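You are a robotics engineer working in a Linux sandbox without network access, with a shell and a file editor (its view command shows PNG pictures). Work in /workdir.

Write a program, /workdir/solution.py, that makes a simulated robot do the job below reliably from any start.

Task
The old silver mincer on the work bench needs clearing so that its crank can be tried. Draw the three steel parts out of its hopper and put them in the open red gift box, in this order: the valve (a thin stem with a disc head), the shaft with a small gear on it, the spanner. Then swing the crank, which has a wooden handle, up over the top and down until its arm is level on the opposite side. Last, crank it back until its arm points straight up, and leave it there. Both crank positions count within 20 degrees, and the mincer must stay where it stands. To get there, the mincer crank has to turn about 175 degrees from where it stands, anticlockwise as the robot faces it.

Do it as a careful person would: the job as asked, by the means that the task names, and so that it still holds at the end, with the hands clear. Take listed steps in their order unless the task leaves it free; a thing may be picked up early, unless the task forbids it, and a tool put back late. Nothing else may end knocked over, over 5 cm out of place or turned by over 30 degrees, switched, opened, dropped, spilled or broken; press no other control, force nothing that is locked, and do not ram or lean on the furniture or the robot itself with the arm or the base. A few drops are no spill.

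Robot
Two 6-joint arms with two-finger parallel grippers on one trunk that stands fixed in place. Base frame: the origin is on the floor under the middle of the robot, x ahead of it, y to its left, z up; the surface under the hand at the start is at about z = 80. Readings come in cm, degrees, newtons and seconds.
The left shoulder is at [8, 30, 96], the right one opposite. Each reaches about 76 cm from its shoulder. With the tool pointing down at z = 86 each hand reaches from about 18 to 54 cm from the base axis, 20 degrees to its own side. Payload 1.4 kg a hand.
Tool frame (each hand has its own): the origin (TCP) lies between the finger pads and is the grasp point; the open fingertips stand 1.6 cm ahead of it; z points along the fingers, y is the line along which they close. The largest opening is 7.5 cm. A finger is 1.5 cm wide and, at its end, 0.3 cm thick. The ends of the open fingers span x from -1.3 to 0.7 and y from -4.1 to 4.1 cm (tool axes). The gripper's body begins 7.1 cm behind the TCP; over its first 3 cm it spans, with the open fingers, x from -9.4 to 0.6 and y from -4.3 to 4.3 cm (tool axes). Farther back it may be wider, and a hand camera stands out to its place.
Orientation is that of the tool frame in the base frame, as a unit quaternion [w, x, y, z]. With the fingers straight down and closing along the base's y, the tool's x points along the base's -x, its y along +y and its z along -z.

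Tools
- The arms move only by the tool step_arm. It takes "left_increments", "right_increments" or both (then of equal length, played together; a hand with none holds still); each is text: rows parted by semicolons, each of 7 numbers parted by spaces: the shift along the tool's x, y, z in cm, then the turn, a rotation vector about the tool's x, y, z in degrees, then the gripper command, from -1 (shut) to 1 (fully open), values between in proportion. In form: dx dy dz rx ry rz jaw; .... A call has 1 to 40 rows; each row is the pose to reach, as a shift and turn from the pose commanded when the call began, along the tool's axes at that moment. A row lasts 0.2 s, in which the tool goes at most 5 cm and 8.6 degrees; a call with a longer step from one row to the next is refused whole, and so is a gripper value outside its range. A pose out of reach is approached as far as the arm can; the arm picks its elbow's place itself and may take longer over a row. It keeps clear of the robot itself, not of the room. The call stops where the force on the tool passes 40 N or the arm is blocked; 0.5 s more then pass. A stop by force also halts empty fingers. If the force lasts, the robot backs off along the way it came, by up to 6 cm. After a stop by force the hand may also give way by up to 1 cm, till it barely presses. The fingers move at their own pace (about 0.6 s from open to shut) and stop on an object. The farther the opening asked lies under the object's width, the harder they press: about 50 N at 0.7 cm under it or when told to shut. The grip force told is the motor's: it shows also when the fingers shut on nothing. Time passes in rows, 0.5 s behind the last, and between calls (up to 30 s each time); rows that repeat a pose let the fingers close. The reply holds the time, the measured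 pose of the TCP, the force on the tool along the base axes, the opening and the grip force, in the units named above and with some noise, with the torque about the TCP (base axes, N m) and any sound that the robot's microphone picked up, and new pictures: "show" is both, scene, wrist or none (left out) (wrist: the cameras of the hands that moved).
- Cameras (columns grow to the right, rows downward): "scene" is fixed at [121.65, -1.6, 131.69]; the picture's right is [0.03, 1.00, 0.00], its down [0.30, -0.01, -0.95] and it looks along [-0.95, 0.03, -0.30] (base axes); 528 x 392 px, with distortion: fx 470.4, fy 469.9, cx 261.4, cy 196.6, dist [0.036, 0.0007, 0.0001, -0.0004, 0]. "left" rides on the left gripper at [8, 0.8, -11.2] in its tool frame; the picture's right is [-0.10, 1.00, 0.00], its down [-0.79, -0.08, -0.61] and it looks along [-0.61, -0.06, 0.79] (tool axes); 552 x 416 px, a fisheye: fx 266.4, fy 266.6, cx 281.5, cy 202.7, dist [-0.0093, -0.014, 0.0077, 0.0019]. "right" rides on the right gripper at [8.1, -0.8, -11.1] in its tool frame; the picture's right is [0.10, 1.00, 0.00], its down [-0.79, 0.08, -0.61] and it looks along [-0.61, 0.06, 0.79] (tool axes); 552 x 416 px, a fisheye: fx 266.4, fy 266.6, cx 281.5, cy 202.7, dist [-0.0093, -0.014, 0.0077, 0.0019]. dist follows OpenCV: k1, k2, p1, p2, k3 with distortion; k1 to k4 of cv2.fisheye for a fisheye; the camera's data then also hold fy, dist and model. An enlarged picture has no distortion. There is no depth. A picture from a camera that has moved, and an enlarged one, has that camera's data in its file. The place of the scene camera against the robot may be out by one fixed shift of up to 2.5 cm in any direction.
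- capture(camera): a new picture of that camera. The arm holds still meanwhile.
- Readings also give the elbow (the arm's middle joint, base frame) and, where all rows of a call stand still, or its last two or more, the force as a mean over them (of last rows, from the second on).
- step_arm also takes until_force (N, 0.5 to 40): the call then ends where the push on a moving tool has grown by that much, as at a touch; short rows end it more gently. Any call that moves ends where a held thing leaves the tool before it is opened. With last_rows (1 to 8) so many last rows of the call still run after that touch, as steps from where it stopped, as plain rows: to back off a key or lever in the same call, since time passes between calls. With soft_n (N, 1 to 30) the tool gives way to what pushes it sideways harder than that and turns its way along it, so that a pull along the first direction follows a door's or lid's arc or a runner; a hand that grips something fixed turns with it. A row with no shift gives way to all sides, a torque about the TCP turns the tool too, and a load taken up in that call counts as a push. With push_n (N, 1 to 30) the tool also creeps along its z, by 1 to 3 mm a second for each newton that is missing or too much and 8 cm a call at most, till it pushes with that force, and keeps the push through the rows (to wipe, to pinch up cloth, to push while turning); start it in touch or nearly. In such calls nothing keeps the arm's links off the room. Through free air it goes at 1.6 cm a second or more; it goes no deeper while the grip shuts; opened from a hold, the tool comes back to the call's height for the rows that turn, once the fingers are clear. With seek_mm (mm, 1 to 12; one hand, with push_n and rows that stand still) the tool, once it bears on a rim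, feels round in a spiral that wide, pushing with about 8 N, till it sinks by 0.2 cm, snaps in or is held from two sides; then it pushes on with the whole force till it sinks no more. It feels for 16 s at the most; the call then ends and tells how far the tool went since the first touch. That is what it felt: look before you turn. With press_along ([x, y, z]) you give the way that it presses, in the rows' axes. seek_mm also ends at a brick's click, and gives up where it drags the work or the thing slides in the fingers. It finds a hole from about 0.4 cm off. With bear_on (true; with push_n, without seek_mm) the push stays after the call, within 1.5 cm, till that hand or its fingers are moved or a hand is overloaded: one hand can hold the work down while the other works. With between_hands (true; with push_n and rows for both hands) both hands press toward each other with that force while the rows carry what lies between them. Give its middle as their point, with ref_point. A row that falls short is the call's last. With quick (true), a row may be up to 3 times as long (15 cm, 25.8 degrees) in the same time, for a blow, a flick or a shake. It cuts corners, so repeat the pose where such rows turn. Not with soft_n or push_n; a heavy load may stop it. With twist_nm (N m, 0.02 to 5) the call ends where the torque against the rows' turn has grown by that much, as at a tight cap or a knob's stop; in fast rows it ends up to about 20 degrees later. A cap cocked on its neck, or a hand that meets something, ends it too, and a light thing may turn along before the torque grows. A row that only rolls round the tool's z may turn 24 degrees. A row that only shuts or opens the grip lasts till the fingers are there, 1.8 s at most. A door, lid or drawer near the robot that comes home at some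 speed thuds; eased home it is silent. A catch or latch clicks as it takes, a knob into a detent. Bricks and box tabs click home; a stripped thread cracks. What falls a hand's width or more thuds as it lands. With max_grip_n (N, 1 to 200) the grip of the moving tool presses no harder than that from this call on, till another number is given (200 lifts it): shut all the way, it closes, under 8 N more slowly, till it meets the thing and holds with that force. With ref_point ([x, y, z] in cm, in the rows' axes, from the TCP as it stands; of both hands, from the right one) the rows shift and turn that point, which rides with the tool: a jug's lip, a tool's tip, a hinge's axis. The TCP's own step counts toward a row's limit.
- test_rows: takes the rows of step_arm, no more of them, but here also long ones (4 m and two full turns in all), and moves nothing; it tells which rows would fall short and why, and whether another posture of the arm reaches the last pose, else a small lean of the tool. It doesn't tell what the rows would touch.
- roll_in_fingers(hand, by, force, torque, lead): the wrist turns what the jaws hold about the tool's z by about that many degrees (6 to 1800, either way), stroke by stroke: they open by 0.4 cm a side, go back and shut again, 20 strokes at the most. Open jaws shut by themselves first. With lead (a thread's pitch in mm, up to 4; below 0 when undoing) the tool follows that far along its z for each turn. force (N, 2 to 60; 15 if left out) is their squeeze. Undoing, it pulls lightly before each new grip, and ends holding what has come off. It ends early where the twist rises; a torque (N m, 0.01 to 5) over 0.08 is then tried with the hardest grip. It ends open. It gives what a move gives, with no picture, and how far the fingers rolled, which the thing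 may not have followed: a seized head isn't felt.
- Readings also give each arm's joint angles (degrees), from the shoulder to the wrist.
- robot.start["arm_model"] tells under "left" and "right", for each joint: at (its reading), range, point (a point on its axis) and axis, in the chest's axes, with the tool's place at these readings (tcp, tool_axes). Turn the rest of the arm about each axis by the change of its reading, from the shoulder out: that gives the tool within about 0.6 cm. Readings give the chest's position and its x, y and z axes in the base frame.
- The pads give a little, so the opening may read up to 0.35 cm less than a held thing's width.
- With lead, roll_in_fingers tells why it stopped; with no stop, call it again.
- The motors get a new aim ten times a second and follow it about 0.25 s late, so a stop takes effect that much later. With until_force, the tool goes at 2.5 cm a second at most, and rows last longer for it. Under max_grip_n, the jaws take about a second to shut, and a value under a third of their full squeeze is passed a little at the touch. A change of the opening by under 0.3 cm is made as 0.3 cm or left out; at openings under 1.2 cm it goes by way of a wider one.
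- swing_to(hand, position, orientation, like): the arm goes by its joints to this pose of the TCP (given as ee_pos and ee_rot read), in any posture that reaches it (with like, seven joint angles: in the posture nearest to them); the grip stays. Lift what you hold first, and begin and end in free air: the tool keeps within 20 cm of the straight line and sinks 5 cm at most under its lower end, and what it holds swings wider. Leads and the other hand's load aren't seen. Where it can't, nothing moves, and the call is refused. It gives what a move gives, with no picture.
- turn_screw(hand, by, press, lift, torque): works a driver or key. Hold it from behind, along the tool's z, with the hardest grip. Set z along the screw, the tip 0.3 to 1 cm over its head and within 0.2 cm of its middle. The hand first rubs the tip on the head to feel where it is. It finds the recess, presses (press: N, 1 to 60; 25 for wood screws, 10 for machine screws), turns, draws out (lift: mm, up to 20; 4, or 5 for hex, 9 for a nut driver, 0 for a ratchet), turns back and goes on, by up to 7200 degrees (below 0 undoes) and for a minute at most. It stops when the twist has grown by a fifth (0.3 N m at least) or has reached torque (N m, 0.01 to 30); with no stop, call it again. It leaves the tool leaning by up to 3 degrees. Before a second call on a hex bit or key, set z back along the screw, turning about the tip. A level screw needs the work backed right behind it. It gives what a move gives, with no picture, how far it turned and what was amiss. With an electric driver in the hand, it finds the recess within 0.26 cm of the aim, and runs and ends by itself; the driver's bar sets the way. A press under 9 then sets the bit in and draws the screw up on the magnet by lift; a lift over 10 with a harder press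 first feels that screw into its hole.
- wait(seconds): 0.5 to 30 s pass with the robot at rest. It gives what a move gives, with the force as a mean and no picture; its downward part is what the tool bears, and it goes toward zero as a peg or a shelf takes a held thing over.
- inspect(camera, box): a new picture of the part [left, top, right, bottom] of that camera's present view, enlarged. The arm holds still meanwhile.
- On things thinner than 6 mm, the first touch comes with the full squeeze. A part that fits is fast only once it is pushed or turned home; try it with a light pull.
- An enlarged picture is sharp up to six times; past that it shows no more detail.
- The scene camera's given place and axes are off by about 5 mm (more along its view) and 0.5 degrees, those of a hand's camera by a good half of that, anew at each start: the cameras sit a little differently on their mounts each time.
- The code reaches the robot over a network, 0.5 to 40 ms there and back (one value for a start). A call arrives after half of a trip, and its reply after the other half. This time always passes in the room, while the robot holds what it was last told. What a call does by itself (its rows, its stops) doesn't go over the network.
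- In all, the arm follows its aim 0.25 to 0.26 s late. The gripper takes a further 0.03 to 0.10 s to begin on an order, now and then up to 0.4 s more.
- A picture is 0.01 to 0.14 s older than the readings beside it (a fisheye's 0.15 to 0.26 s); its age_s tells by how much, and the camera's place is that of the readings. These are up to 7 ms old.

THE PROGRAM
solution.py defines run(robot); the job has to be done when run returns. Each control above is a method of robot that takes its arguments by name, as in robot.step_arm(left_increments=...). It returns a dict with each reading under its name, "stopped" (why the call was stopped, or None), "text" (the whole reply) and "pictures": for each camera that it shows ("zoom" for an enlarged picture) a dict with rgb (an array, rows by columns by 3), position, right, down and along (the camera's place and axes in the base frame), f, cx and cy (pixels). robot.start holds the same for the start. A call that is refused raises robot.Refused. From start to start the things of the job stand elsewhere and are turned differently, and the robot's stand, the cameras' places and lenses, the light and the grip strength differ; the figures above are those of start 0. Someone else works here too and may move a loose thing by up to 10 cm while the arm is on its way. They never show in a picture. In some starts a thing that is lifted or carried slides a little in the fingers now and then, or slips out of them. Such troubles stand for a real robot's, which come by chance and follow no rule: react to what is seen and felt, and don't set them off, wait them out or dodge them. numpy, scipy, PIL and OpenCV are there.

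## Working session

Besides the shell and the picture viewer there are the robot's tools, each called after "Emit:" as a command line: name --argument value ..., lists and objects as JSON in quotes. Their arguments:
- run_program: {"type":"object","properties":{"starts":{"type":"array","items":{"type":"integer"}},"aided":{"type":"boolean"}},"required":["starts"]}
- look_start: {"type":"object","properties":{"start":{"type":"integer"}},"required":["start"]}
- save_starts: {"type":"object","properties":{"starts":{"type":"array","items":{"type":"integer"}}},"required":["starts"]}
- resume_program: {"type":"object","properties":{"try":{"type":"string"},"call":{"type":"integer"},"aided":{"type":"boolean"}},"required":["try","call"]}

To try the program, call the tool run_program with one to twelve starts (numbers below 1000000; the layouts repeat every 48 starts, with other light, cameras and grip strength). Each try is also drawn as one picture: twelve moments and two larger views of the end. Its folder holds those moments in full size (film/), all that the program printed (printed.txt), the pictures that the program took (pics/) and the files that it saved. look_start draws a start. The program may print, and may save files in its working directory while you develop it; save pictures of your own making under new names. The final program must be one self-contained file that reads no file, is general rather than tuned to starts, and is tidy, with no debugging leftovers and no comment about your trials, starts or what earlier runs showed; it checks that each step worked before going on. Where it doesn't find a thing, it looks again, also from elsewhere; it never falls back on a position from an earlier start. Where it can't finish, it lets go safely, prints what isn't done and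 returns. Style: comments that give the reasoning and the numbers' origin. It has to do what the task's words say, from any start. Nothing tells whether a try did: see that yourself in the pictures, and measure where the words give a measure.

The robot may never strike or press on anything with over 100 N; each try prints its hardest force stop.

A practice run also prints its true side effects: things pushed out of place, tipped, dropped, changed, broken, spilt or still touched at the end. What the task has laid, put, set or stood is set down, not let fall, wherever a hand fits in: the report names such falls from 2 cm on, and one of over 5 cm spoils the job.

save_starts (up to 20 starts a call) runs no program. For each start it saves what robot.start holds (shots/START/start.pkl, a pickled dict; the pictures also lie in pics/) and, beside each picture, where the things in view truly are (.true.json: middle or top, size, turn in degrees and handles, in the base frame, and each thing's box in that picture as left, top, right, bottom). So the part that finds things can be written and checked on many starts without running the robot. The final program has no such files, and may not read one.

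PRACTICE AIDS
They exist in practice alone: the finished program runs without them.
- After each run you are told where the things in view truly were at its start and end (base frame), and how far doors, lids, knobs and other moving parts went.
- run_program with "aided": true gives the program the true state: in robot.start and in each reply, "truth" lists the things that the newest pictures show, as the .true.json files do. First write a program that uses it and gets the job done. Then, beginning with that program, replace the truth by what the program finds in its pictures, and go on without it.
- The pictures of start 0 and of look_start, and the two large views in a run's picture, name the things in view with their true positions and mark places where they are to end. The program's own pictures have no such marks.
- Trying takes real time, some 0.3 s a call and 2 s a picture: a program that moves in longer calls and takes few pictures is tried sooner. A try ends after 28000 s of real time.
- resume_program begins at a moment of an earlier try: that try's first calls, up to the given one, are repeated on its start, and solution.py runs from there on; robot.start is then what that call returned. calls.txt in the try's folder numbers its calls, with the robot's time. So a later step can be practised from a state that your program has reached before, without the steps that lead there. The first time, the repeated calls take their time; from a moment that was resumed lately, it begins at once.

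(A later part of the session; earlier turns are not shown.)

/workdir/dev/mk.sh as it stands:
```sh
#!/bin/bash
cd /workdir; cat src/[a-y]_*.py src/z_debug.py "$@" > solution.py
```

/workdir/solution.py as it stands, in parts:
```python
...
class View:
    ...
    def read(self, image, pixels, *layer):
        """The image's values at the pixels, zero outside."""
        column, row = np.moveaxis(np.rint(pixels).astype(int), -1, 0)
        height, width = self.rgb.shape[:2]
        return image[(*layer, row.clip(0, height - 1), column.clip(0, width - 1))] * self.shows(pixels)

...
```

```bash
cd /workdir && cat src/g_job.py
```

```text
# ----------------------------------------------------------------------- job

TRIES = 6  # for each step
LIGHT = 12  # N: a grip that lifts the crank, yet lets its handle turn between the pads


def pinch(angle):
    """The right hand on the handle, in the mincer's frame. The box's rim may be right under the handle, so the
    fingertips end no lower than that, and come down steeply enough for the camera to clear the rim. As the handle
    rises, the hand rolls with it and tilts toward level, which keeps it in reach."""
    R = rot(X, np.interp(angle, [6, 50], [0, -30])) @ pointing(0, np.interp(angle, [-15, 6, 50], [30, 48, 66]))
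    return backed(pose(apply(crank_turn(angle), [-5.5, -CRANK_RADIUS, 0]), R), 0.3)


def cage(angle):
    """The left hand's fingers to both sides of the handle, along it. Past the top the hand tilts down a little,
    or the wrist would be at its limit."""
    T = crank_turn(angle) @ pose([-6.2, -CRANK_RADIUS + 1, 0], rot(X, 90) @ pointing(0, 90))
    return pose(T[:3, 3], rot(Y, np.interp(angle, [90, 180], [0, 17])) @ T[:3, :3])


class Job(Scene):
    """The left hand draws each part by its head, as only it can reach them all along their sockets. It gives the
    part to the right hand, which takes it by the waist and so can lay it flat in the box. Then the right hand
    lifts the crank into the left one's reach, and that one turns it."""

    def __init__(self, robot):
        super().__init__(robot)
        self.refusal = robot.Refused
        self.unsure = True  # whether everything has to be looked for anew
        self.squarely = False  # whether the part is held as the hand-over or the box needs it
        self.measured = False  # whether the right hand's hold has been measured, with no trouble since
        self.caged = False  # whether the handle is between the left fingers

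    def persist(self, step):
        """Does a step; after any trouble, frees the hands, looks around and tries again. Tells whether it's done."""
        for _ in range(TRIES):
            try:
                if self.unsure:
                    self.survey()
                step()
                return True
            except (Trouble, self.refusal) as trouble:
                print("Trouble:", trouble)
                self.unsure = True
        return False

    def survey(self):
        """Takes the hands to their places of rest, and finds the mincer, its crank and the box."""
        arms = sorted((self.left, self.right), key=lambda arm: arm.laden)
        if self.part and not arms[1].laden:
            self.track_loose(self.part, self.part_pose())  # a part that was lost doesn't go along with the hand
        self.caged = self.measured = False
        for arm in arms:
            arm.withdraw()
        if not (self.belief["mincer"].any() and self.check_mincer()):
            self.find_mincer()
        self.find_crank(self.left)
        self.left.move(self.left.rest)
        if len(self.laid) < len(PARTS):
            self.find_box()
            self.see_mincer(self.right, self.right.look(), crank=True)  # ties the right arm to the left one's findings
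        self.unsure = False

    def give_up(self):
        """Lays down what a hand still carries, and takes both hands away."""
        for arm in sorted((self.left, self.right), key=lambda arm: arm.laden):
            try:
                arm.withdraw()
                if arm.laden:
                    self.set_down(arm)
            except (Trouble, self.refusal) as trouble:
                print("Trouble:", trouble)

    # The parts

    def clear(self, part):
        """Takes a part from wherever it is into the box."""
        for _ in range(10):
            if part in self.laid:
                return
            if (self.left.laden or self.right.laden) and not self.squarely:
                self.set_down(self.left if self.left.laden else self.right)
            elif self.right.laden:
                self.lay(part)
            elif self.left.laden:
                self.hand_over(part)
            elif part in self.seats:
                self.draw(part)
            else:
                self.find_part(part)
                if part not in self.laid and part not in self.seats:
                    self.pick_up(part)
        raise Trouble("the %s can't be brought into the box" % part.name)

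    def carry(self, arm, hold):
        """From now on the part goes with the hand. The pads fix it across; along and between them it may be off."""
        arm.laden, self.measured = True, False
        self.track(self.part, lambda: arm.pose, inv(hold), [0.4, 0.05, 0.3], [1, 6, 2])

    def reach_for(self, arms, plan, opening):
        """Brings the first hand for which the function plan finds a grasp of the part to about 9 cm before it.
        Gives that arm and its hold."""
        for arm in arms:
            grasp = plan(arm, self.part, self.part_pose(), self.obstacles(without=self.part))
            if grasp is not None:
                arm.grip(opening)
                arm.follow(arm.way_back(grasp)[:5:-1])
                return arm, inv(self.part_pose()) @ grasp
        raise Trouble("the %s lies where no hand can take it" % self.part.name)

    def valve_dip(self):
        """The more the fingers dip, and come from the spanner's side by as much, the more pad is under the valve's
        thin rim: 0.8 cm with none, 1.4 cm with 20 degrees. But the arm still has to reach for the pull."""
        pulled = self.mincer() @ VALVE.seat @ pose(5 * Z)
        return next((dip for dip in (20, 15, 10, 5)
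                     if self.left.slack(pulled @ pose(R=rot(Z, dip)) @ left_hold(VALVE, dip)) > 0.7), 0)

    def draw(self, part):
        """Takes a part out of the hopper: from its socket, or from where it leans if it has fallen back."""
        seat, opening = self.seats[part], part.head_width + 2.5
        in_socket = seat is part.seat  # a socket leaves its part only a little play, about its mouth
        play = np.array([[0.05, 0.1, 0.15], [2, 1, 1]]) * (1 if in_socket else 4)
        dip = self.valve_dip() if part is VALVE and in_socket else 0
        self.track(part, lambda: self.mincer() @ seat @ pose(-4 * Z), pose(4 * Z, rot(Z, dip)), *play)
        arm, hold = self.left, left_hold(part, dip)
        if not in_socket:
            arm, hold = self.reach_for((self.left, self.right), hopper_grasp, opening)
        for back in (8, 2.5):
            arm.move(backed(self.part_pose() @ hold, back), within=0.3)
            self.see_seated(arm)
        arm.grip(opening)  # wide open, a finger would brush the next part
        arm.move(self.part_pose() @ hold, step=0.7, within=0.15)
        # A part that is free to turn may also end up held across a thinner side.
        if not arm.shut_on(part.head_width) and (in_socket or not 0.1 < arm.width < part.head_width):
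            raise Trouble("the %s hand has missed the %s" % (arm.side, part.name))
        start, T = arm.pose, self.part_pose()
        if in_socket:
            way, forces = T[:3, 2], (2, 2, 2, 3, 3, 4, 4, 5)
        else:  # the pull may be nearly level, and 4 N of that would slide the mincer
            way, forces = way_out(arm, part, T, self.obstacles(without=part)), (1.5, 1.5, 2, 2, 2.5)
        self.ease_out(arm, way, forces)
        del self.seats[part]
        self.squarely = in_socket
        self.carry(arm, hold)
        # It rises by its own length, to pass over the other parts. At a far mincer the hand has to tip up for that.
        top = shifted(start, 10.5 / way[2] * way)
        top = max((backed(top, back) @ pose(R=rot(Y, -tip)) for back in (0, 2, 4, 6) for tip in (0, 8, 16)),
                  key=lambda T: min(arm.slack(T), 1))
        arm.move(top, step=0.7, within=1.5)
        self.belief.loosen("mincer", [0.2, 0.2, 0, 1])
        arm.move(backed(top, 8))

    def ease_out(self, arm, way, forces):
        """Pulls with one force after another until the part has left its socket, which is under 3 cm deep. A part
        wedges under a side load of over a seventh of the pull, so the pull is kept straight."""
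        start, risen = arm.pose, 0
        for force in forces:
            arm.pull([shifted(start, (risen + by) * way) for by in np.arange(0, 1.6, 0.25)], force)
            risen = (arm.pose[:3, 3] - start[:3, 3]) @ way
            if risen > 3.7:
                return
        arm.send([arm.joints])  # no more pull, or the hand would spring up as it lets go
        raise Trouble("the %s sticks in the hopper" % self.part.name)

    def laying(self, part, held, width):
        rods = mincer_rods(self.mincer(), self.angle())
        return Laying(self.right, part, held, width + 1, self.box(), self.laid.values(), rods).best()

    def choose_hold(self, part):
        """The right hand's hold on the part, and the width there. By the waist, the part is laid flat. Where the
        handle stands over the box and leaves too little room for that, it goes in head first, held by its tail."""
        best, worth = None, -np.inf
        holds = (right_hold(part.waist_at, LEAD), part.waist_width), (right_hold(-4.2, 55), part.tail_width)
        for hold, width in holds:
            merit = self.laying(part, inv(hold), width)[1]
            if merit > worth:
                best, worth = (hold, width), merit
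            if worth > 0.6:
                break
        if best is None:
            raise Trouble("there is no way into the box for the " + part.name)
        return best

    def meeting(self):
        """The right tool's pose where the hands meet: over the bench, above the crank and before the hopper."""
        return pose(apply(self.mincer(), [-8, -4, 17]), pointing(45, 90))

    def hand_over(self, part):
        left, right = self.left, self.right
        hold, width = self.choose_hold(part)
        left.move(self.meeting() @ inv(hold) @ inv(self.nominal), within=0.6)
        self.measure_part(lambda: self.see_loose(left))
        right.grip(4.5)
        right.move(backed(self.part_pose() @ hold, 9))
        right.move(backed(self.part_pose() @ hold, 5), within=0.4)
        self.see_held(right, left)
        right.move(backed(self.part_pose() @ hold, 2.5), within=0.3)
        if not any([self.see_held(left, right), self.see_held(right, left)]):
            raise Trouble("the %s isn't seen between the hands" % part.name)
        right.move(self.part_pose() @ hold, step=0.7, within=0.15)
        if not right.shut_on(width):
            self.belief.loosen("part", [0.5, 0, 0.5, 0, 6, 0])
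            raise Trouble("the right hand has missed the " + part.name)
        left.grip(part.head_width + 2.5)
        self.carry(right, hold)
        left.move(backed(left.pose, 6), step=1.5)
        left.grip(7.5)
        self.measure_in_right()

    def measure_part(self, see):
        """Finds a held part with the function see; where that fails, allows for a slide and looks again."""
        if not see():
            self.belief.loosen("part", [1, 0.1, 1, 3, 15, 3])
            if not see():
                raise Trouble("the %s isn't seen in the hand" % self.part.name)

    def measure_in_right(self):
        """Measures how the right hand holds its part, with the left camera, which sees it from the side."""
        self.measure_part(lambda: self.see_held(self.left, self.right))
        self.measured = True
        self.left.move(shifted(self.left.pose, [-2, 10, 2]))

    def show_part(self):
        """Brings the part in the right hand before the left camera, to measure it anew."""
        self.right.move(self.meeting())
        self.left.move(backed(pose(self.part_pose()[:3, 3] + 4 * Z, pointing(-45, 90)), 8))
        self.belief.loosen("part", [0.5, 0, 0.5, 0, 8, 0])
        self.measure_in_right()

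    def height(self):
        return self.right.pose[2, 3] - self.box()[2, 3]

    def on_way(self, way, height):
        """The tool's pose on a way into the box, at a height over the bench."""
        return self.box() @ tool_poses(np.array([[np.interp(height, way[:, 2], column) for column in way.T]]))[0]

    def before_way(self, way, up, back):
        top = self.on_way(way, way[-1, 2])
        return shifted(top, up * Z - back * unit((top[:3, 3] - self.right.base) * [1, 1, 0]))

    def come_over_box(self, part):
        """Plans the way into the box and goes to just before it, until a look from there finds the box where
        the plan had it. Gives that way, or None where there is none."""
        arm = self.right
        for _ in range(5):
            box, (way, _) = self.box(), self.laying(part, inv(arm.pose) @ self.part_pose(), arm.width + 0.2)
            if way is None:
                return None
            if norm(self.before_way(way, 2, 4)[:3, 3] - arm.pose[:3, 3]) > 4:
                arm.move(self.before_way(way, 7, 7))
            arm.move(self.before_way(way, 2, 4), within=0.6)
            if not self.check_box():
                self.find_box()
            elif norm(self.box()[:3, 3] - box[:3, 3]) < 0.8:
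                return way
        raise Trouble("the gift box doesn't stay in one place")

    def descend(self, way, to):
        """Goes down the way to a height, or until something holds the hand up. It goes 1.5 cm at a time, so that
        it can't press on the light box with more than a few newtons, and comes back to the way before each."""
        arm, goal = self.right, self.height()
        while goal > to:
            for _ in range(3):
                here = self.on_way(way, self.height())
                if norm(here[:2, 3] - arm.pose[:2, 3]) > 0.3:
                    arm.move(here)
            goal = max(min(goal, self.height()) - 1.5, to)
            for _ in range(3):
                arm.move(self.on_way(way, goal), step=0.8)
                if self.height() < goal + 0.5:
                    break
            else:
                return

    def lay(self, part):
        """Lays the part in the right hand on the box's floor."""
        arm = self.right
        if not self.measured:
            self.show_part()
        way = self.come_over_box(part)
        if way is None:  # not with this hold, so the part has to be taken anew
            self.set_down(arm)
            return
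        width, box, top = arm.width, self.box(), way[-1, 2]
        try:
            arm.move(self.on_way(way, top), step=2)
            self.descend(way, top - 4.5)  # to about 1 cm over the rim
            if not self.check_box() or norm(self.box()[:3, 3] - box[:3, 3]) > 1.5:
                raise Trouble("the gift box has moved")
            if self.seems_slid():
                raise Trouble("the %s may have slid in the fingers" % part.name)
            self.descend(way, way[0, 2])
            # It may come to rest on the valve's disc, the highest thing in the box; anything higher is the rim.
            if apply(inv(self.box()) @ self.part_pose(), part.shape.corners)[:, 2].min() > BOX_FLOOR + 4:
                raise Trouble("the %s is held up over the box's floor" % part.name)
            self.laid[part] = inv(self.box()) @ self.part_pose()
            arm.grip(width + 1.2)
        finally:
            arm.follow([self.on_way(way, height) for height in [*np.arange(self.height() + 1, top, 1.2), top]])
        # The near wall or another part may hide it in the box; then the fingers tell whether it has stayed there.
        if not self.search_floor(part) and arm.shut_on(width):
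            del self.laid[part]
            arm.laden = True
            raise Trouble("the %s has come up with the fingers" % part.name)
        arm.move(self.before_way(way, 2, 4))
        arm.grip(7.5)
        arm.move(self.before_way(way, 8, 9))

    def pick_up(self, part):
        """Takes a part from the bench: with the right hand if that can, else with the left one."""
        arm, hold = self.reach_for((self.right, self.left), bench_grasp, part.lying_width + 2)
        for back in (7, 3):
            arm.move(backed(self.part_pose() @ hold, back), step=1.5, within=0.3)
            if not self.see_loose(arm, good=0.22):  # seen end on, the outline is a poor one
                raise Trouble("the %s isn't seen from close by" % part.name)
        arm.move(backed(self.part_pose() @ hold, 1.2), step=0.6, within=0.2)
        arm.move(backed(self.part_pose() @ hold, -0.5), step=0.6)  # the tips touch the bench with a newton or two
        if not arm.shut_on(part.lying_width):
            raise Trouble("the %s hand has missed the %s" % (arm.side, part.name))
        self.squarely = arm is self.right
        self.carry(arm, hold)
        arm.withdraw()

    def set_down(self, arm):
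        """Lays the part in a hand on the free bench before the mincer."""
        arm.withdraw()
        place = bench_place(arm, self.part, inv(arm.pose) @ self.part_pose(), self.mincer(), self.right,
                            self.obstacles())
        if place is None:
            raise Trouble("there is no room on the bench for the " + self.part.name)
        arm.follow(arm.way_back(place)[:0:-1])
        arm.move(place, step=0.6, within=0.4)
        self.track_loose(self.part, self.part_pose())
        arm.grip(arm.width + 1.2)
        arm.withdraw()

    # The crank

    def swing(self, arm, hold, to):
        """Takes the hand along the crank's circle, 3 degrees a row. The crank is about where the hand gets to."""
        def hand_angle():
            _, y, z = apply(inv(self.mincer()), arm.pose[:3, 3])
            return 90 + np.degrees(np.arctan2(y, z))

        start = hand_angle()
        arm.follow([self.mincer() @ hold(angle) for angle in np.linspace(start, to, 2 + int(abs(to - start) / 3))[1:]])
        self.belief.reset("crank", hand_angle(), 3)

    def come_to_handle(self, arm, hold, backs):
        for back in backs:
            arm.move(backed(self.mincer() @ hold(self.angle()), back), within=0.4)
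            if not self.see_crank(arm, arm.look()):
                raise Trouble("the crank isn't where it was")
        arm.move(self.mincer() @ hold(self.angle()), step=1, within=0.25)
        if not arm.shut_on(HANDLE_WIDTH, LIGHT):
            raise Trouble("the %s hand has missed the handle" % arm.side)

    def lift_crank(self):
        """The right hand lifts the handle to the angle that both arms reach best. Friction holds it there."""
        left, right = self.left, self.right
        change = max(range(35, 56, 5), key=lambda angle: min(right.slack(backed(self.mincer() @ pinch(angle), 5)),
                                                             left.slack(self.mincer() @ cage(angle - 5))))
        right.grip(5.5)
        right.move(backed(self.mincer() @ pinch(self.angle()), 12))
        self.come_to_handle(right, pinch, (10, 4))
        self.swing(right, pinch, change)
        right.grip(6)
        right.move(backed(right.pose, 5), step=1.5)
        right.move(shifted(right.pose, [-7, -5, 2]))
        right.move(right.rest)
        self.find_crank(left)

    def cage_handle(self):
        """The left fingers feel for the handle and then stand 0.9 cm off it on both sides. So they turn the crank
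        but can't pull the loose mincer along where the hand strays from the circle."""
        arm = self.left
        if not self.check_mincer():
            raise Trouble("the mincer isn't where it was")
        self.find_crank(arm)
        if self.angle() < 25 or arm.slack(self.mincer() @ cage(self.angle())) < 0:
            self.lift_crank()
        self.come_to_handle(arm, cage, (9, 4))
        arm.grip(4.2)
        self.caged = True

    def push_crank(self, goal):
        """Turns the crank to an angle, with a look at least every 45 degrees."""
        if not self.caged:
            self.cage_handle()
        for _ in range(8):
            left_to_go = goal - self.angle()
            if abs(left_to_go) < 4:
                return
            # The finger that pushes stands 3 degrees behind the hand's middle.
            self.swing(self.left, cage, self.angle() + np.clip(left_to_go, -45, 45) + 3 * np.sign(left_to_go))
            if not self.see_crank(self.left, self.left.look()):
                raise Trouble("the handle has left the fingers")
        raise Trouble("the crank doesn't come to %d degrees" % goal)

    def crank_back(self):
        """Turns the crank upright, and checks from a distance that it stays so."""
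        arm = self.left
        self.push_crank(90)
        self.caged = False
        arm.grip(7.5)
        arm.move(backed(arm.pose, 9), step=1.5)
        if not self.check_mincer():
            raise Trouble("the mincer isn't where it was")
        self.find_crank(arm)
        if abs(self.angle() - 90) > 10:  # half of what the task allows
            raise Trouble("the crank hasn't stayed upright")
        arm.move(arm.rest)


def run(robot):
    job = Job(robot)
    steps = [("the %s into the gift box" % part.name, partial(job.clear, part)) for part in PARTS]
    steps += [("the crank over to level", partial(job.push_crank, 180)), ("the crank back to upright", job.crank_back)]
    for done, (_, step) in enumerate(steps):
        if not job.persist(step):
            job.give_up()
            print("Not done:", "; ".join(name for name, _ in steps[done:]))
            return
    print("Done: the three parts are in the gift box, and the crank has been over and stands upright.")
```

```bash
cd /workdir && cat src/f_scene.py
```

```text
# ------------------------------------------------------------------- looking

# In the mincer's frame: where the hands look at it from, 6 cm or more before the handle's sweep.
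LEFT_POST = pose([-16, 12, 14], pointing(-30, 52))
RIGHT_POST = pose([-16, -14, 16], pointing(30, 52))


def redness(view):
    """The pixels of the gift box's paper; the bench's orange wood has more green than that."""
    red, rest = view.rgb[..., 0].astype(float), view.rgb[..., 1:].max(2).astype(float)
    return (red - rest > 0.55 * red) & (red > 45)


def box_agreement(view, red, boxes, screens):
    """For each pose of the box, the pixels of its outer walls that are red, less those that aren't and less the
    red ones in its opening, which tells it from shut red things; and the red share of its walls."""
    across, up = np.meshgrid(np.linspace(-5.6, 5.6, 7), np.linspace(1, 8.7, 5))
    wall = np.stack([BOX_HALF + 0 * up, across, up], -1).reshape(-1, 3)
    opening = np.stack([across, 1.4 * (up - 4.85), BOX_HEIGHT + 0 * up], -1).reshape(-1, 3)
    turns = [rot(Z, turn) for turn in (0, 90, 180, 270)]
    points = np.vstack([wall @ R.T for R in turns] + [opening])
    normals = np.repeat([R @ X for R in turns] + [Z], len(wall), axis=0)
    is_wall = normals[:, 2] == 0
    points = points @ boxes[:, :3, :3].transpose(0, 2, 1) + boxes[:, None, :3, 3]
    sight = view.eye - points
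    area = np.maximum(((normals @ boxes[:, :3, :3].transpose(0, 2, 1)) * sight).sum(2), 0) / norm(sight, axis=2) ** 3
    pixels = view.project(points)
    area *= view.read(view.open_pixels(screens), pixels)
    seen_red = area * view.read(red, pixels)
    good, whole = seen_red[:, is_wall].sum(1), area[:, is_wall].sum(1)
    return good - 0.7 * (whole - good) - seen_red[:, ~is_wall].sum(1), good / (whole + 1e-9)


def loose_poses(middles, axes, away):
    """A part's poses from its middles and axes, with its x about along away."""
    sides = unit(np.cross(axes, away))
    T = np.tile(np.eye(4), (len(middles), 1, 1))
    T[:, :3] = np.stack([np.cross(sides, axes), sides, axes, middles], -1)
    return T


def lying_poses(part, half, rng):
    """Random poses of a part that lies on a level square, half cm to each side of the origin."""
    count, slope = 400 * half ** 2, np.radians(part.slope)
    middles = np.c_[rng.uniform(-half, half, (count, 2)), np.full(count, part.rests_at)]
    axes = np.cos(slope) * unit(rng.normal(size=(count, 3)) * [1, 1, 0]) + np.sin(slope) * Z
    return loose_poses(middles, axes, -Z)


def leaning_poses(part, eye, rng, count=60000):
    """Random poses, in the mincer's frame, of a part that has fallen back into the hopper: its tail beside or
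    on the sockets, its shank through the mouth and in half of them against the rim."""
    angles, shares = rng.uniform(0, 2 * np.pi, (2, count)), np.sqrt(rng.uniform(0, 1, (2, count)))
    tails = in_oval(THROAT, angles[0], 0.3, shares[0]) + rng.uniform(-0.7, 3, (count, 1)) * Z
    axes = unit(in_oval(MOUTH, angles[1], 0.6, np.minimum(1.4 * shares[1], 1)) - tails)
    roll = rng.normal(size=(count, 3)) * (part is SPANNER)  # the other parts look alike from all sides
    return loose_poses(tails - part.shape.corners[:, 2].min() * axes, axes, unit(tails - eye) + 0.7 * roll)


class Scene:
    """Where the things are believed to be, and the ways to look for them."""

    def __init__(self, robot):
        self.belief, self.rng = Belief(), np.random.default_rng(0)
        self.left, self.right = (Arm(robot, side, self.belief) for side in ("left", "right"))
        self.belief.reset("crank", CRANK_AT_REST, 1)
        self.seats = {part: part.seat for part in PARTS}  # the parts in the hopper, in the mincer's frame
        self.laid = {}  # the parts in the box, in its frame
        self.part = self.anchor = self.nominal = None
        self.ends_seen = []  # the directions in which the right camera has seen the tracked part's nearer end

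    def mincer(self):
        return self.belief.standing("mincer")

    def box(self):
        return self.belief.standing("box")

    def angle(self):
        return self.belief["crank"][0]

    def crank(self):
        return self.mincer() @ crank_turn(self.angle())

    def track(self, part, anchor, nominal, shift, turn):
        """Follows a part from now on, at the pose nominal in the frame that the function anchor gives.
        It may be shifted and turned from there by so much along and about that frame's axes."""
        self.part, self.anchor, self.nominal, self.ends_seen = part, anchor, nominal, []
        self.belief.reset("part", 0, [*shift, *turn])

    def track_loose(self, part, T, shift=(1, 1, 0.1), turn=(1, 1, 5)):
        self.track(part, lambda: pose(T[:3, 3]), pose(R=T[:3, :3]), shift, turn)

    def part_pose(self):
        shift, turn = np.split(self.belief["part"], 2)
        return self.anchor() @ pose(shift, rot(turn, norm(turn))) @ self.nominal

    def mincer_pieces(self, crank=True, without=None):
        """The mincer with the parts that are in it, in its own frame."""
        parts = [piece for part, seat in self.seats.items() if part is not without for piece in placed(seat, part.bare)]
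        return BODY + parts + (placed(crank_turn(self.angle()), CRANK) if crank else [])

    def mincer_screen(self, **choice):
        return Shape(self.mincer_pieces(**choice) + FOOT), self.mincer()

    def obstacles(self, without=None):
        mincer = self.mincer_pieces(without=without) + FOOT
        return Shape(placed(self.mincer(), mincer) + [apply(self.box(), BOX.corners)])

    # The mincer and its crank

    def see_mincer(self, arm, view, crank=False, **options):
        """Without the crank as a rule, which may have turned. The body mirrors the bench, so its outline is faint."""
        return arm.sight(view, Shape(self.mincer_pieces(crank)), self.mincer, HOPPER_TOP, good=0.2, **options)

    def check_mincer(self):
        """Tells whether the mincer is about where it was."""
        arm = self.left
        arm.move(self.mincer() @ LEFT_POST)
        self.belief.loosen("mincer", [0.5, 0.5, 0, 2])
        view = arm.look(apply(self.mincer(), np.vstack(self.mincer_pieces(crank=False))), 4)
        return self.see_mincer(arm, view, draws=8000)

    def find_mincer(self):
        """Searches all of the bench that both arms reach, from one place after another."""
        arm, shape = self.left, Shape(self.mincer_pieces())
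        for position, heading in (([40, 17, 110], -20), ([40, 4, 112], -12), ([41, 28, 110], -35)):
            arm.move(pose(position, pointing(heading, 43)))
            view = arm.look()
            guess = pose([60, 5, BENCH + PIVOT_HEIGHT])  # only the middle of the search, which goes some 25 cm around
            centre = apply(guess, HOPPER_TOP)
            doubt = spread([7, 7, 0.3], [0.1, 0.1, 4], centre) + spread(0.7, 3, centre, arm.pose[:3, 3])
            match = fit(view, shape, guess, centre, doubt, [arm.screen()], draws=40000, finalists=16)
            if match.quality > 0.2:
                self.belief.stand("mincer", match.pose, BENCH + PIVOT_HEIGHT, 3, 4)
                if self.see_mincer(arm, view, crank=True, draws=12000) and self.check_mincer():
                    # The hands rest over the bench from now on, so that nothing can slip to the floor.
                    self.left.rest[0, 3] = self.right.rest[0, 3] = self.mincer()[0, 3] - 14
                    return
        raise Trouble("the mincer isn't found")

    def see_crank(self, arm, view):
        return arm.sight(view, Shape(CRANK), self.crank, CRANK_MIDDLE, [self.mincer_screen(crank=False)], good=0.25)

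    def find_crank(self, arm):
        """Only friction holds the crank, and a jolt lets it sink. So it is looked for near its last angle,
        and failing that at all angles that the bench leaves it."""
        view, shape, screens = arm.look(), Shape(CRANK), [arm.screen(), self.mincer_screen(crank=False)]

        def score(angle):
            T = self.mincer() @ crank_turn(angle)
            centre = apply(T, CRANK_MIDDLE)
            doubt = spread(0.4, 1, centre) + spread(0, [4, 0, 0], centre, T[:3, 3], T[:3, :3])
            return fit(view, shape, T, centre, doubt, screens, draws=600, finalists=2).score

        last = self.angle()
        for angles in (last + np.arange(-24, 25, 8), np.arange(-30, 211, 8)):
            self.belief.reset("crank", max(angles, key=score), 5)
            if self.see_crank(arm, view):
                return
        self.belief.reset("crank", last, 5)
        raise Trouble("the crank isn't found")

    # The gift box

    def see_box(self, view):
        return self.right.sight(view, BOX, self.box, 6 * Z, [self.mincer_screen()], good=0.4)

    def check_box(self):
        """Someone may have moved the box. Tells whether it is about where it was."""
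        arm = self.right
        self.belief.loosen("box", [1.2, 1.2, 0, 5])
        view = arm.look()
        if not self.see_box(view):
            return False
        if norm(apply(self.crank(), [-5, -CRANK_RADIUS, 0]) - apply(self.box(), BOX_HEIGHT * Z)) < 16:
            self.belief.loosen("crank", 1)  # the hand has to pass close by the handle
            self.see_crank(arm, view)
        return True

    def search_box(self):
        """Tries the box at all places near something red that is in the right arm's reach."""
        arm = self.right
        view = arm.look()
        red = redness(view)
        spots = view.on_level(np.argwhere(red)[:, ::-1], BENCH + BOX_HEIGHT / 2)
        spots = spots[norm(spots - arm.base, axis=1) < 85, :2]
        spots, counts = np.unique((spots / 3).round() * 3, axis=0, return_counts=True)
        grid = np.array([spot for spot in product(np.arange(20, 90, 1.5), np.arange(-80, 30, 1.5))
                         if (norm(spots[counts > 10] - spot, axis=1) < 8).any()])
        if not len(grid):
            return False
        boxes = np.array([pose([x, y, BENCH], R) for R in [rot(Z, turn) for turn in range(0, 90, 10)] for x, y in grid])
        agreement, share = box_agreement(view, red, boxes, [arm.screen(), self.mincer_screen()])
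        self.belief.stand("box", boxes[agreement.argmax()], BENCH, 2, 6)
        return share[agreement.argmax()] > 0.55 and self.see_box(view)

    def find_box(self):
        for position, heading in (([40, -30, 108], 0), ([42, -16, 110], -10), ([40, -42, 108], 15)):
            self.right.move(pose(position, pointing(heading, 34)))
            if self.search_box():
                return
        raise Trouble("the gift box isn't found")

    # The part that is tracked

    def see_seated(self, arm):
        """Looks at the hopper and then at the part in it. A part that is missed there has to be searched for."""
        part = self.part
        around = [apply(each.seat, np.vstack(each.bare)) for each in PARTS] + [HOPPER_TOP + [[0, 5, -3], [0, -5, -3]]]
        view = arm.look(apply(self.mincer(), np.vstack(around + [apply(self.seats[part], part.head_at * Z)])))
        if not self.see_mincer(arm, view):
            raise Trouble("the mincer isn't where it was")
        if not arm.sight(view, Shape(part.bare), self.part_pose, part.head_at * Z,
                         [self.mincer_screen(without=part)], draws=1000, finalists=4):
            del self.seats[part]
            raise Trouble("the %s isn't where it was in the hopper" % part.name)

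    def close_up(self, arm):
        return arm.look(apply(self.part_pose(), self.part.shape.corners), 2.5)

    def see_loose(self, arm, **options):
        screens = [self.mincer_screen(), (BOX, self.box())]
        return arm.sight(self.close_up(arm), self.part.shape, self.part_pose, 0 * Z, screens, **options)

    def see_held(self, arm, other):
        """Looks at the part between the hands. The other hand's fingertips show where that hand truly is."""
        view = arm.look(np.vstack([apply(self.part_pose(), self.part.shape.corners), other.pose[:3, 3]]), 2.5)
        if other.laden:  # the long edges of the fingers alone could be matched anywhere along them
            whole = fingertips(other.width, placed(inv(other.pose) @ self.part_pose(), self.part.shape.pieces))
            arm.sight(view, whole, lambda: other.pose, 0 * Z, faults=(0.3, 1.5))
        arm.sight(view, fingertips(other.width), lambda: other.pose, 0 * Z, [(self.part.shape, self.part_pose())])
        return arm.sight(view, self.part.shape, self.part_pose, 0 * Z, [other.screen()])

    def seems_slid(self):
        """Whether the right camera sees the nearer end of the part in its hand away from its place. It sees the
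        part nearly end on, which is too little to measure it by. So the left camera has to settle each alarm,
        and the same sight raises no second one."""
        arm, view, T = self.right, self.close_up(self.right), self.part_pose()
        doubt = spread([0.6, 0.1, 0.3], [1.5, 8, 1.5], arm.pose[:3, 3], axes=arm.pose[:3, :3])
        match = fit(view, self.part.shape, T, arm.pose[:3, 3], doubt, [arm.screen()])
        due, seen = (unit(min(apply(inv(view.pose) @ each, [5 * Z, -5 * Z]), key=norm)) for each in (T, match.pose))
        off = min(norm(seen - end) for end in [due, *self.ends_seen])
        self.ends_seen.append(seen)
        return off > 0.055  # 0.5 cm at the end's distance of 9 cm

    # A part that has fallen

    def over_box(self):
        return np.abs((inv(self.box()) @ self.part_pose())[:2, 3]).max() < BOX_HALF

    def search_part(self, arm, part, poses, shift, turn):
        """Looks for a part at many poses, from which it may be shifted and turned by so much, and checks the best
        fit, either way round, in a picture of its own. The part is tracked there if it is found."""
        def best_fit(view, guesses, **options):
            return max((fit(view, part.shape, T, T[:3, 3], spread(shift, turn, T[:3, 3]), screens, **options)
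                        for T in guesses), key=Match.distinctness)

        screens = [arm.screen(), self.mincer_screen(), (BOX, self.box())]
        view = arm.look(poses[::20, :3, 3], 5)
        T = best_fit(view, likeliest(view, part.shape, poses, screens), draws=600, finalists=3).pose
        best = best_fit(arm.look(apply(T, part.shape.corners), 2.5), [T, pose(T[:3, 3], rot(Z, 180) @ T[:3, :3])])
        if best.distinctness() < 0.16:  # parts reach 0.2 to 0.35, clutter 0.1
            return False
        self.track_loose(part, best.pose, shift, turn)
        if self.over_box():
            self.laid[part] = inv(self.box()) @ best.pose
        return True

    def search_level(self, arm, part, frame, half):
        """Looks for a part that lies within a square, half cm to each side of a frame's origin."""
        return self.search_part(arm, part, frame @ lying_poses(part, half, self.rng), (0.8, 0.8, 0.1), (1.5, 1.5, 5))

    def search_floor(self, part):
        """Looks for a part in the box, from where the right hand stands over it."""
        return self.search_level(self.right, part, shifted(self.box(), (BOX_FLOOR + 0.3) * Z), 5)

    def search_box_for(self, part):
        arm, middle = self.right, apply(self.box(), 18 * Z)  # the hand passes 3 cm over the crank there
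        for tilt in range(15, 50, 5):
            over = pose(middle, pointing(bearing(arm.base, middle), tilt))
            if arm.slack(over) > 0.3:
                arm.follow(arm.way_back(over)[::-1] + [over])
                found = self.search_floor(part)
                arm.withdraw()
                return found
        return False

    def search_bench(self, arm, spot, part):
        """Looks at the bench about a spot, as steeply as the arm can from above the parts in the hopper.
        Each tilt has the distance that puts the spot 20 degrees off the camera's axis, clear of the fingers."""
        heading = bearing(arm.base, spot)
        for tilt, distance in ((10, 10), (20, 16), (30, 24), (38, 33)):
            above = pose(spot + 28 * Z - distance * rot(Z, heading) @ X, pointing(heading, tilt))
            if arm.slack(above) > 0.3:
                arm.move(above)
                found = self.search_level(arm, part, pose(spot), 12)
                arm.move(arm.rest)
                return found
        return False

    def search_hopper(self, part):
        """Looks for a part that stands in the hopper at any lean, its tail among the sockets. One view can't
        tell that lean, so both hands look. The part gets a new seat."""
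        left, right = self.left, self.right
        left.move(self.mincer() @ LEFT_POST)
        poses = self.mincer() @ leaning_poses(part, apply(LEFT_POST, left.lens.eye), self.rng)
        found = self.search_part(left, part, poses, (1, 1, 1), (8, 8, 8)) and self.see_loose(left)
        if found:
            right.move(self.mincer() @ RIGHT_POST)
            found = self.see_loose(right)
            right.move(right.rest)
        left.move(left.rest)
        if found:
            self.seats[part] = inv(self.mincer()) @ self.part_pose()
        return found

    def find_part(self, part):
        """Searches the hopper, the box and the bench for a part, beginning near where it was last known to be."""
        last, over_box = self.part_pose()[:3, 3], self.over_box()
        places = [(norm(apply(self.mincer(), HOPPER_TOP)[:2] - last[:2]), self.search_hopper),
                  (0 if over_box else 30, self.search_box_for)]
        for x, y in product(self.mincer()[0, 3] + np.array([-12, 6]), range(-48, 43, 18)):
            spot = np.array([x, y, BENCH])
            for rank, arm in enumerate(sorted((self.left, self.right), key=lambda arm: norm(spot - arm.base))):
                places.append((norm(spot[:2] - last[:2]) + 10 * rank, partial(self.search_bench, arm, spot)))
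        if any(search(part) for _, search in sorted(places, key=lambda place: place[0])):
            return
        if not over_box:
            raise Trouble("the %s isn't found" % part.name)
        # It fell over the opening and lies nowhere else, so the near wall or the other parts hide it.
        self.laid[part] = inv(self.box()) @ self.part_pose()
```

```bash
cd /workdir && cat src/z_debug.py && cat dev/sm.py
```

```text
# ======== development hooks (never part of the final file)
import pickle, time, os, traceback
np.set_printoptions(suppress=True, precision=2, linewidth=170)
_LOG = None; _N = [0]; _KEEP = []
def log(*a):
    global _LOG
    if _LOG is None: _LOG = open('log.txt', 'w')
    print(*a, file=_LOG, flush=True)
def overlay(view, items, flip=True):
    im = view.rgb[..., ::-1].copy()
    for shape, T, col, screens in items:
        m = Match(view, shape, T, np.zeros(3), screens, np.zeros(6)); m.sample(3)
        for u in m.trace()[1]:
            if 0 <= u[0] < im.shape[1] - 1 and 0 <= u[1] < im.shape[0] - 1: im[int(u[1] + .5), int(u[0] + .5)] = col
    return im[::-1, ::-1].copy() if flip else im
_fit = fit
def fit(view, shape, guess, centre, doubt, screens=(), **kw):
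    t = time.time(); m = _fit(view, shape, guess, centre, doubt, screens, **kw)
    names = [f.name for f in traceback.extract_stack()[:-1]]
    if names[-1] == 'score' or kw.get('finalists') == 3: return m
    who = [n for n in names if n not in ('sight', '<listcomp>', '<genexpr>', 'best_fit', '<lambda>')][-1]
    _N[0] += 1
    if who == 'search_part': log('DIST %d %.2f' % (_N[0], m.distinctness()), m.pose[:3, 3])
    log('  fit %d %s q %.2f n %d score %.0f d %s %s chi %.1f (%.1fs)' % (_N[0], who, m.quality, m.count, m.score, m.d[:3], np.degrees(m.d[3:]), m.d @ inv(doubt) @ m.d, time.time() - t))
    if SAVE and who in ('search_part', 'see_loose'): pickle.dump(dict(pose=m.pose, points=m.points, along=m.along, q=m.quality, who=who), open('m%03d.pkl' % _N[0], 'wb'))
    if SAVE:
        im = overlay(view, [(shape, m.pose, (0, 255, 0), screens)])
        cv2.putText(im, '%d %s %.2f' % (_N[0], who, m.quality), (3, 14), 0, .5, (255, 255, 0), 1); cv2.imwrite('f%03d.jpg' % _N[0], im, [1, 93])
    return m
SAVE = __name__ != 'offline'
_send, _move, _look = Arm.send, Arm.move, Arm.look
def send(self, aims, **kw):
    try: ok = _send(self, aims, **kw)
    except Trouble as t: log('STOP', t, self.pose[:3, 3]); raise
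    r = self.reply; s = self.side
    snd = [l for l in r['text'].split('\n') if 'sound' in l.lower() or 'heard' in l.lower()]
    log('    %6.1f %s n%d p %s w %.2f/%.1f g %.0f F %s lead %s %s %s' % (r['clock'], s[0], len(aims), self.pose[:3, 3], self.width, self.opening, r[s + '_grasp_force'], np.array(r[s + '_wrist_force']), self.aim - self.joints, r['stopped'] or '', snd or ''))
    if not ok: log('REACH', [f.name for f in traceback.extract_stack()[-5:-1]], self.joints, [l[-70:] for l in r['text'].split('\n') if 'out of reach' in l])
    if snd: log('HEARD', snd)
    return ok
def move(self, goal, *a, **kw):
    _move(self, goal, *a, **kw); e = nudge_between(goal, self.pose, goal[:3, 3])
    log('  move', self.side, traceback.extract_stack()[-2].name, goal[:3, 3], 'err', e[:3], '%.1f' % np.degrees(norm(e[3:])), 'slack %.1f' % self.slack(goal))
def look(self, *a, **kw):
    v = _look(self, *a, **kw)
    if KEEP:
        _N[0] += 1
        who = [f.name for f in traceback.extract_stack()[:-1] if f.name != 'close_up'][-1]
        pickle.dump(dict(view={k: x for k, x in v.__dict__.items() if k not in ('maps', 'shades')}, hand=self.pose, joints=self.joints, width=self.width, side=self.side, who=who, state=self.belief.state.copy(), truth=_TRUTH.copy(), cov=self.belief.covariance.copy(), arms=_JOB and {a.side: (a.joints, a.width, a.mount, a.laden, a.lens.pose) for a in (_JOB[0].left, _JOB[0].right)}, track=_JOB and _JOB[0].part and (_JOB[0].anchor(), _JOB[0].nominal), job=_JOB and dict(seats={p.name: T for p, T in _JOB[0].seats.items()}, part=_JOB[0].part and _JOB[0].part.name)), open('v%03d.pkl' % _N[0], 'wb'))
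    return v
KEEP = True
_TRUTH, _JOB = {}, []
_init = Job.__init__
def _job_init(self, robot):
    for n in ('capture', 'inspect'):
        def g(_f=getattr(robot, n), **kw):
            r = _f(**kw); _TRUTH.clear(); _TRUTH.update({x['name']: x for x in r.get('truth', []) if x['name'] in ('engine valve', 'pinion shaft', 'old spanner')}); return r
        try: setattr(robot, n, g)
        except Exception: pass
    _init(self, robot); _JOB.append(self)
Job.__init__ = _job_init
Arm.send, Arm.move, Arm.look = send, move, look
def _trace(name, after):
    f = getattr(Job, name)
    def g(self, *a, **kw):
        log('> ' + name, *[getattr(x, 'name', getattr(x, 'side', x if np.ndim(x) < 2 and not callable(x) else '')) for x in a])
        try: r = f(self, *a, **kw)
        except Exception as t: log('TROUBLE in', name, repr(t)); raise
        if after: log('NOTE', name, after(self, r, *a))
        return r
    setattr(Job, name, g)
_held = lambda j, arm: nudge_between(np.eye(4), inv(j.nominal) @ inv(arm.pose) @ j.part_pose(), np.zeros(3)) * [1, 1, 1, 57, 57, 57]
_where = lambda j: '%s at %s axis %s' % (j.part.name, j.part_pose()[:3, 3], j.part_pose()[:3, 2])
for _n, _a in dict(survey=lambda j, r: (j.belief['mincer'], j.angle(), j.belief['box']), draw=None, ease_out=None, hand_over=None, lay=None, pick_up=None, set_down=lambda j, r, a: _where(j), show_part=None,
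        find_part=lambda j, r, p: (_where(j), 'laid' if p in j.laid else 'seated' if p in j.seats else 'bench'), search_hopper=None, search_box_for=None, search_bench=None,
        search_floor=lambda j, r, p: (r, j.laid.get(p, np.eye(4))[:3, 3]), measure_in_right=lambda j, r: _held(j, j.right), laying=lambda j, r, *a: round(r[1], 2),
        seems_slid=lambda j, r: (round(norm(j.ends_seen[-1] - unit(min(apply(inv(j.right.pose @ j.right.mount @ j.right.lens.pose) @ j.part_pose(), [5 * Z, -5 * Z]), key=norm))), 3), r), descend=lambda j, r, way, to: round(j.height() - to, 1),
        find_crank=lambda j, r, a: round(j.angle(), 1), swing=lambda j, r, a, h, to: (round(to), round(j.angle(), 1)), push_crank=lambda j, r, g: round(j.angle(), 1), lift_crank=None, give_up=None).items(): _trace(_n, _a)
def truth(r, name):
    for x in r.get('truth', []):
        if x['name'] == name and (name != 'gift box' or x['size'][2] > 5): return x
import sys,glob,re,collections
V='-v' in sys.argv; Q='-q' in sys.argv
for pat in [a for a in sys.argv[1:] if a[0]!='-']:
  for run in sorted(glob.glob('/workdir/runs/%s*'%pat)):
    print('==',run.split('/')[-1]); q=collections.defaultdict(list); t=0; notes=collections.defaultdict(list)
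    for l in open(run+'/log.txt'):
        m=re.match(r'  fit (\d+) (\w+) q ([\d.]+) n (\d+).*chi ([\d.]+)',l)
        if m:
            if m[2]!="search_part": q[m[2]].append('%s%s'%(m[3][2:],'(#%s chi%.0f)'%(m[1],float(m[5])) if float(m[3])<.33 or float(m[5])>20 else ''))
            continue
        m=re.match(r'\s+([\d.]+) [lr] n',l)
        if m: t=m[1]; continue
        m=re.match(r'  move (\w+) (\w+) \[(.*?)\] err \[(.*?)\]',l)
        if m:
            if sum(float(x)**2 for x in m[4].split())>(1.6**2): print('  ',t,l.strip()[:120])
            continue
        if l.startswith("DIST"): notes["dist"].append("#%s:%s"%(l.split()[1],l.split()[2][2:])) if float(l.split()[2])>.09 else None; continue
        m=re.match(r'NOTE (laying|seems_slid|descend|find_crank|swing|push_crank|search_floor) (.*)',l)
        if m:
            if m[2]!='None': notes[m[1]].append(re.sub(r'np.float64|, array.*|[()]','',m[2]).replace(', ','>'))
            continue
        if re.match(r'(STOP|TROUBLE|REACH|HEARD|FAULT|NOTE find_part|NOTE set_down|.*Error'+('|NOTE|> )' if V else ')'),l): print('  ',t,l.strip()[:170])
    print('   ',' | '.join('%s %s'%(k,' '.join(v)) for k,v in notes.items()))
    for k,v in q.items():
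        v=v if Q else [x for x in v if '#' in x]
        if v: print('   ',k,' '.join(v))
```

```bash
cd /workdir && bash dev/mk.sh && python -c "import ast;ast.parse(open('solution.py').read())" && tail -3 solution.py | cut -c1-100
```

```text
def truth(r, name):
    for x in r.get('truth', []):
        if x['name'] == name and (name != 'gift box' or x['size'][2] > 5): return x
```

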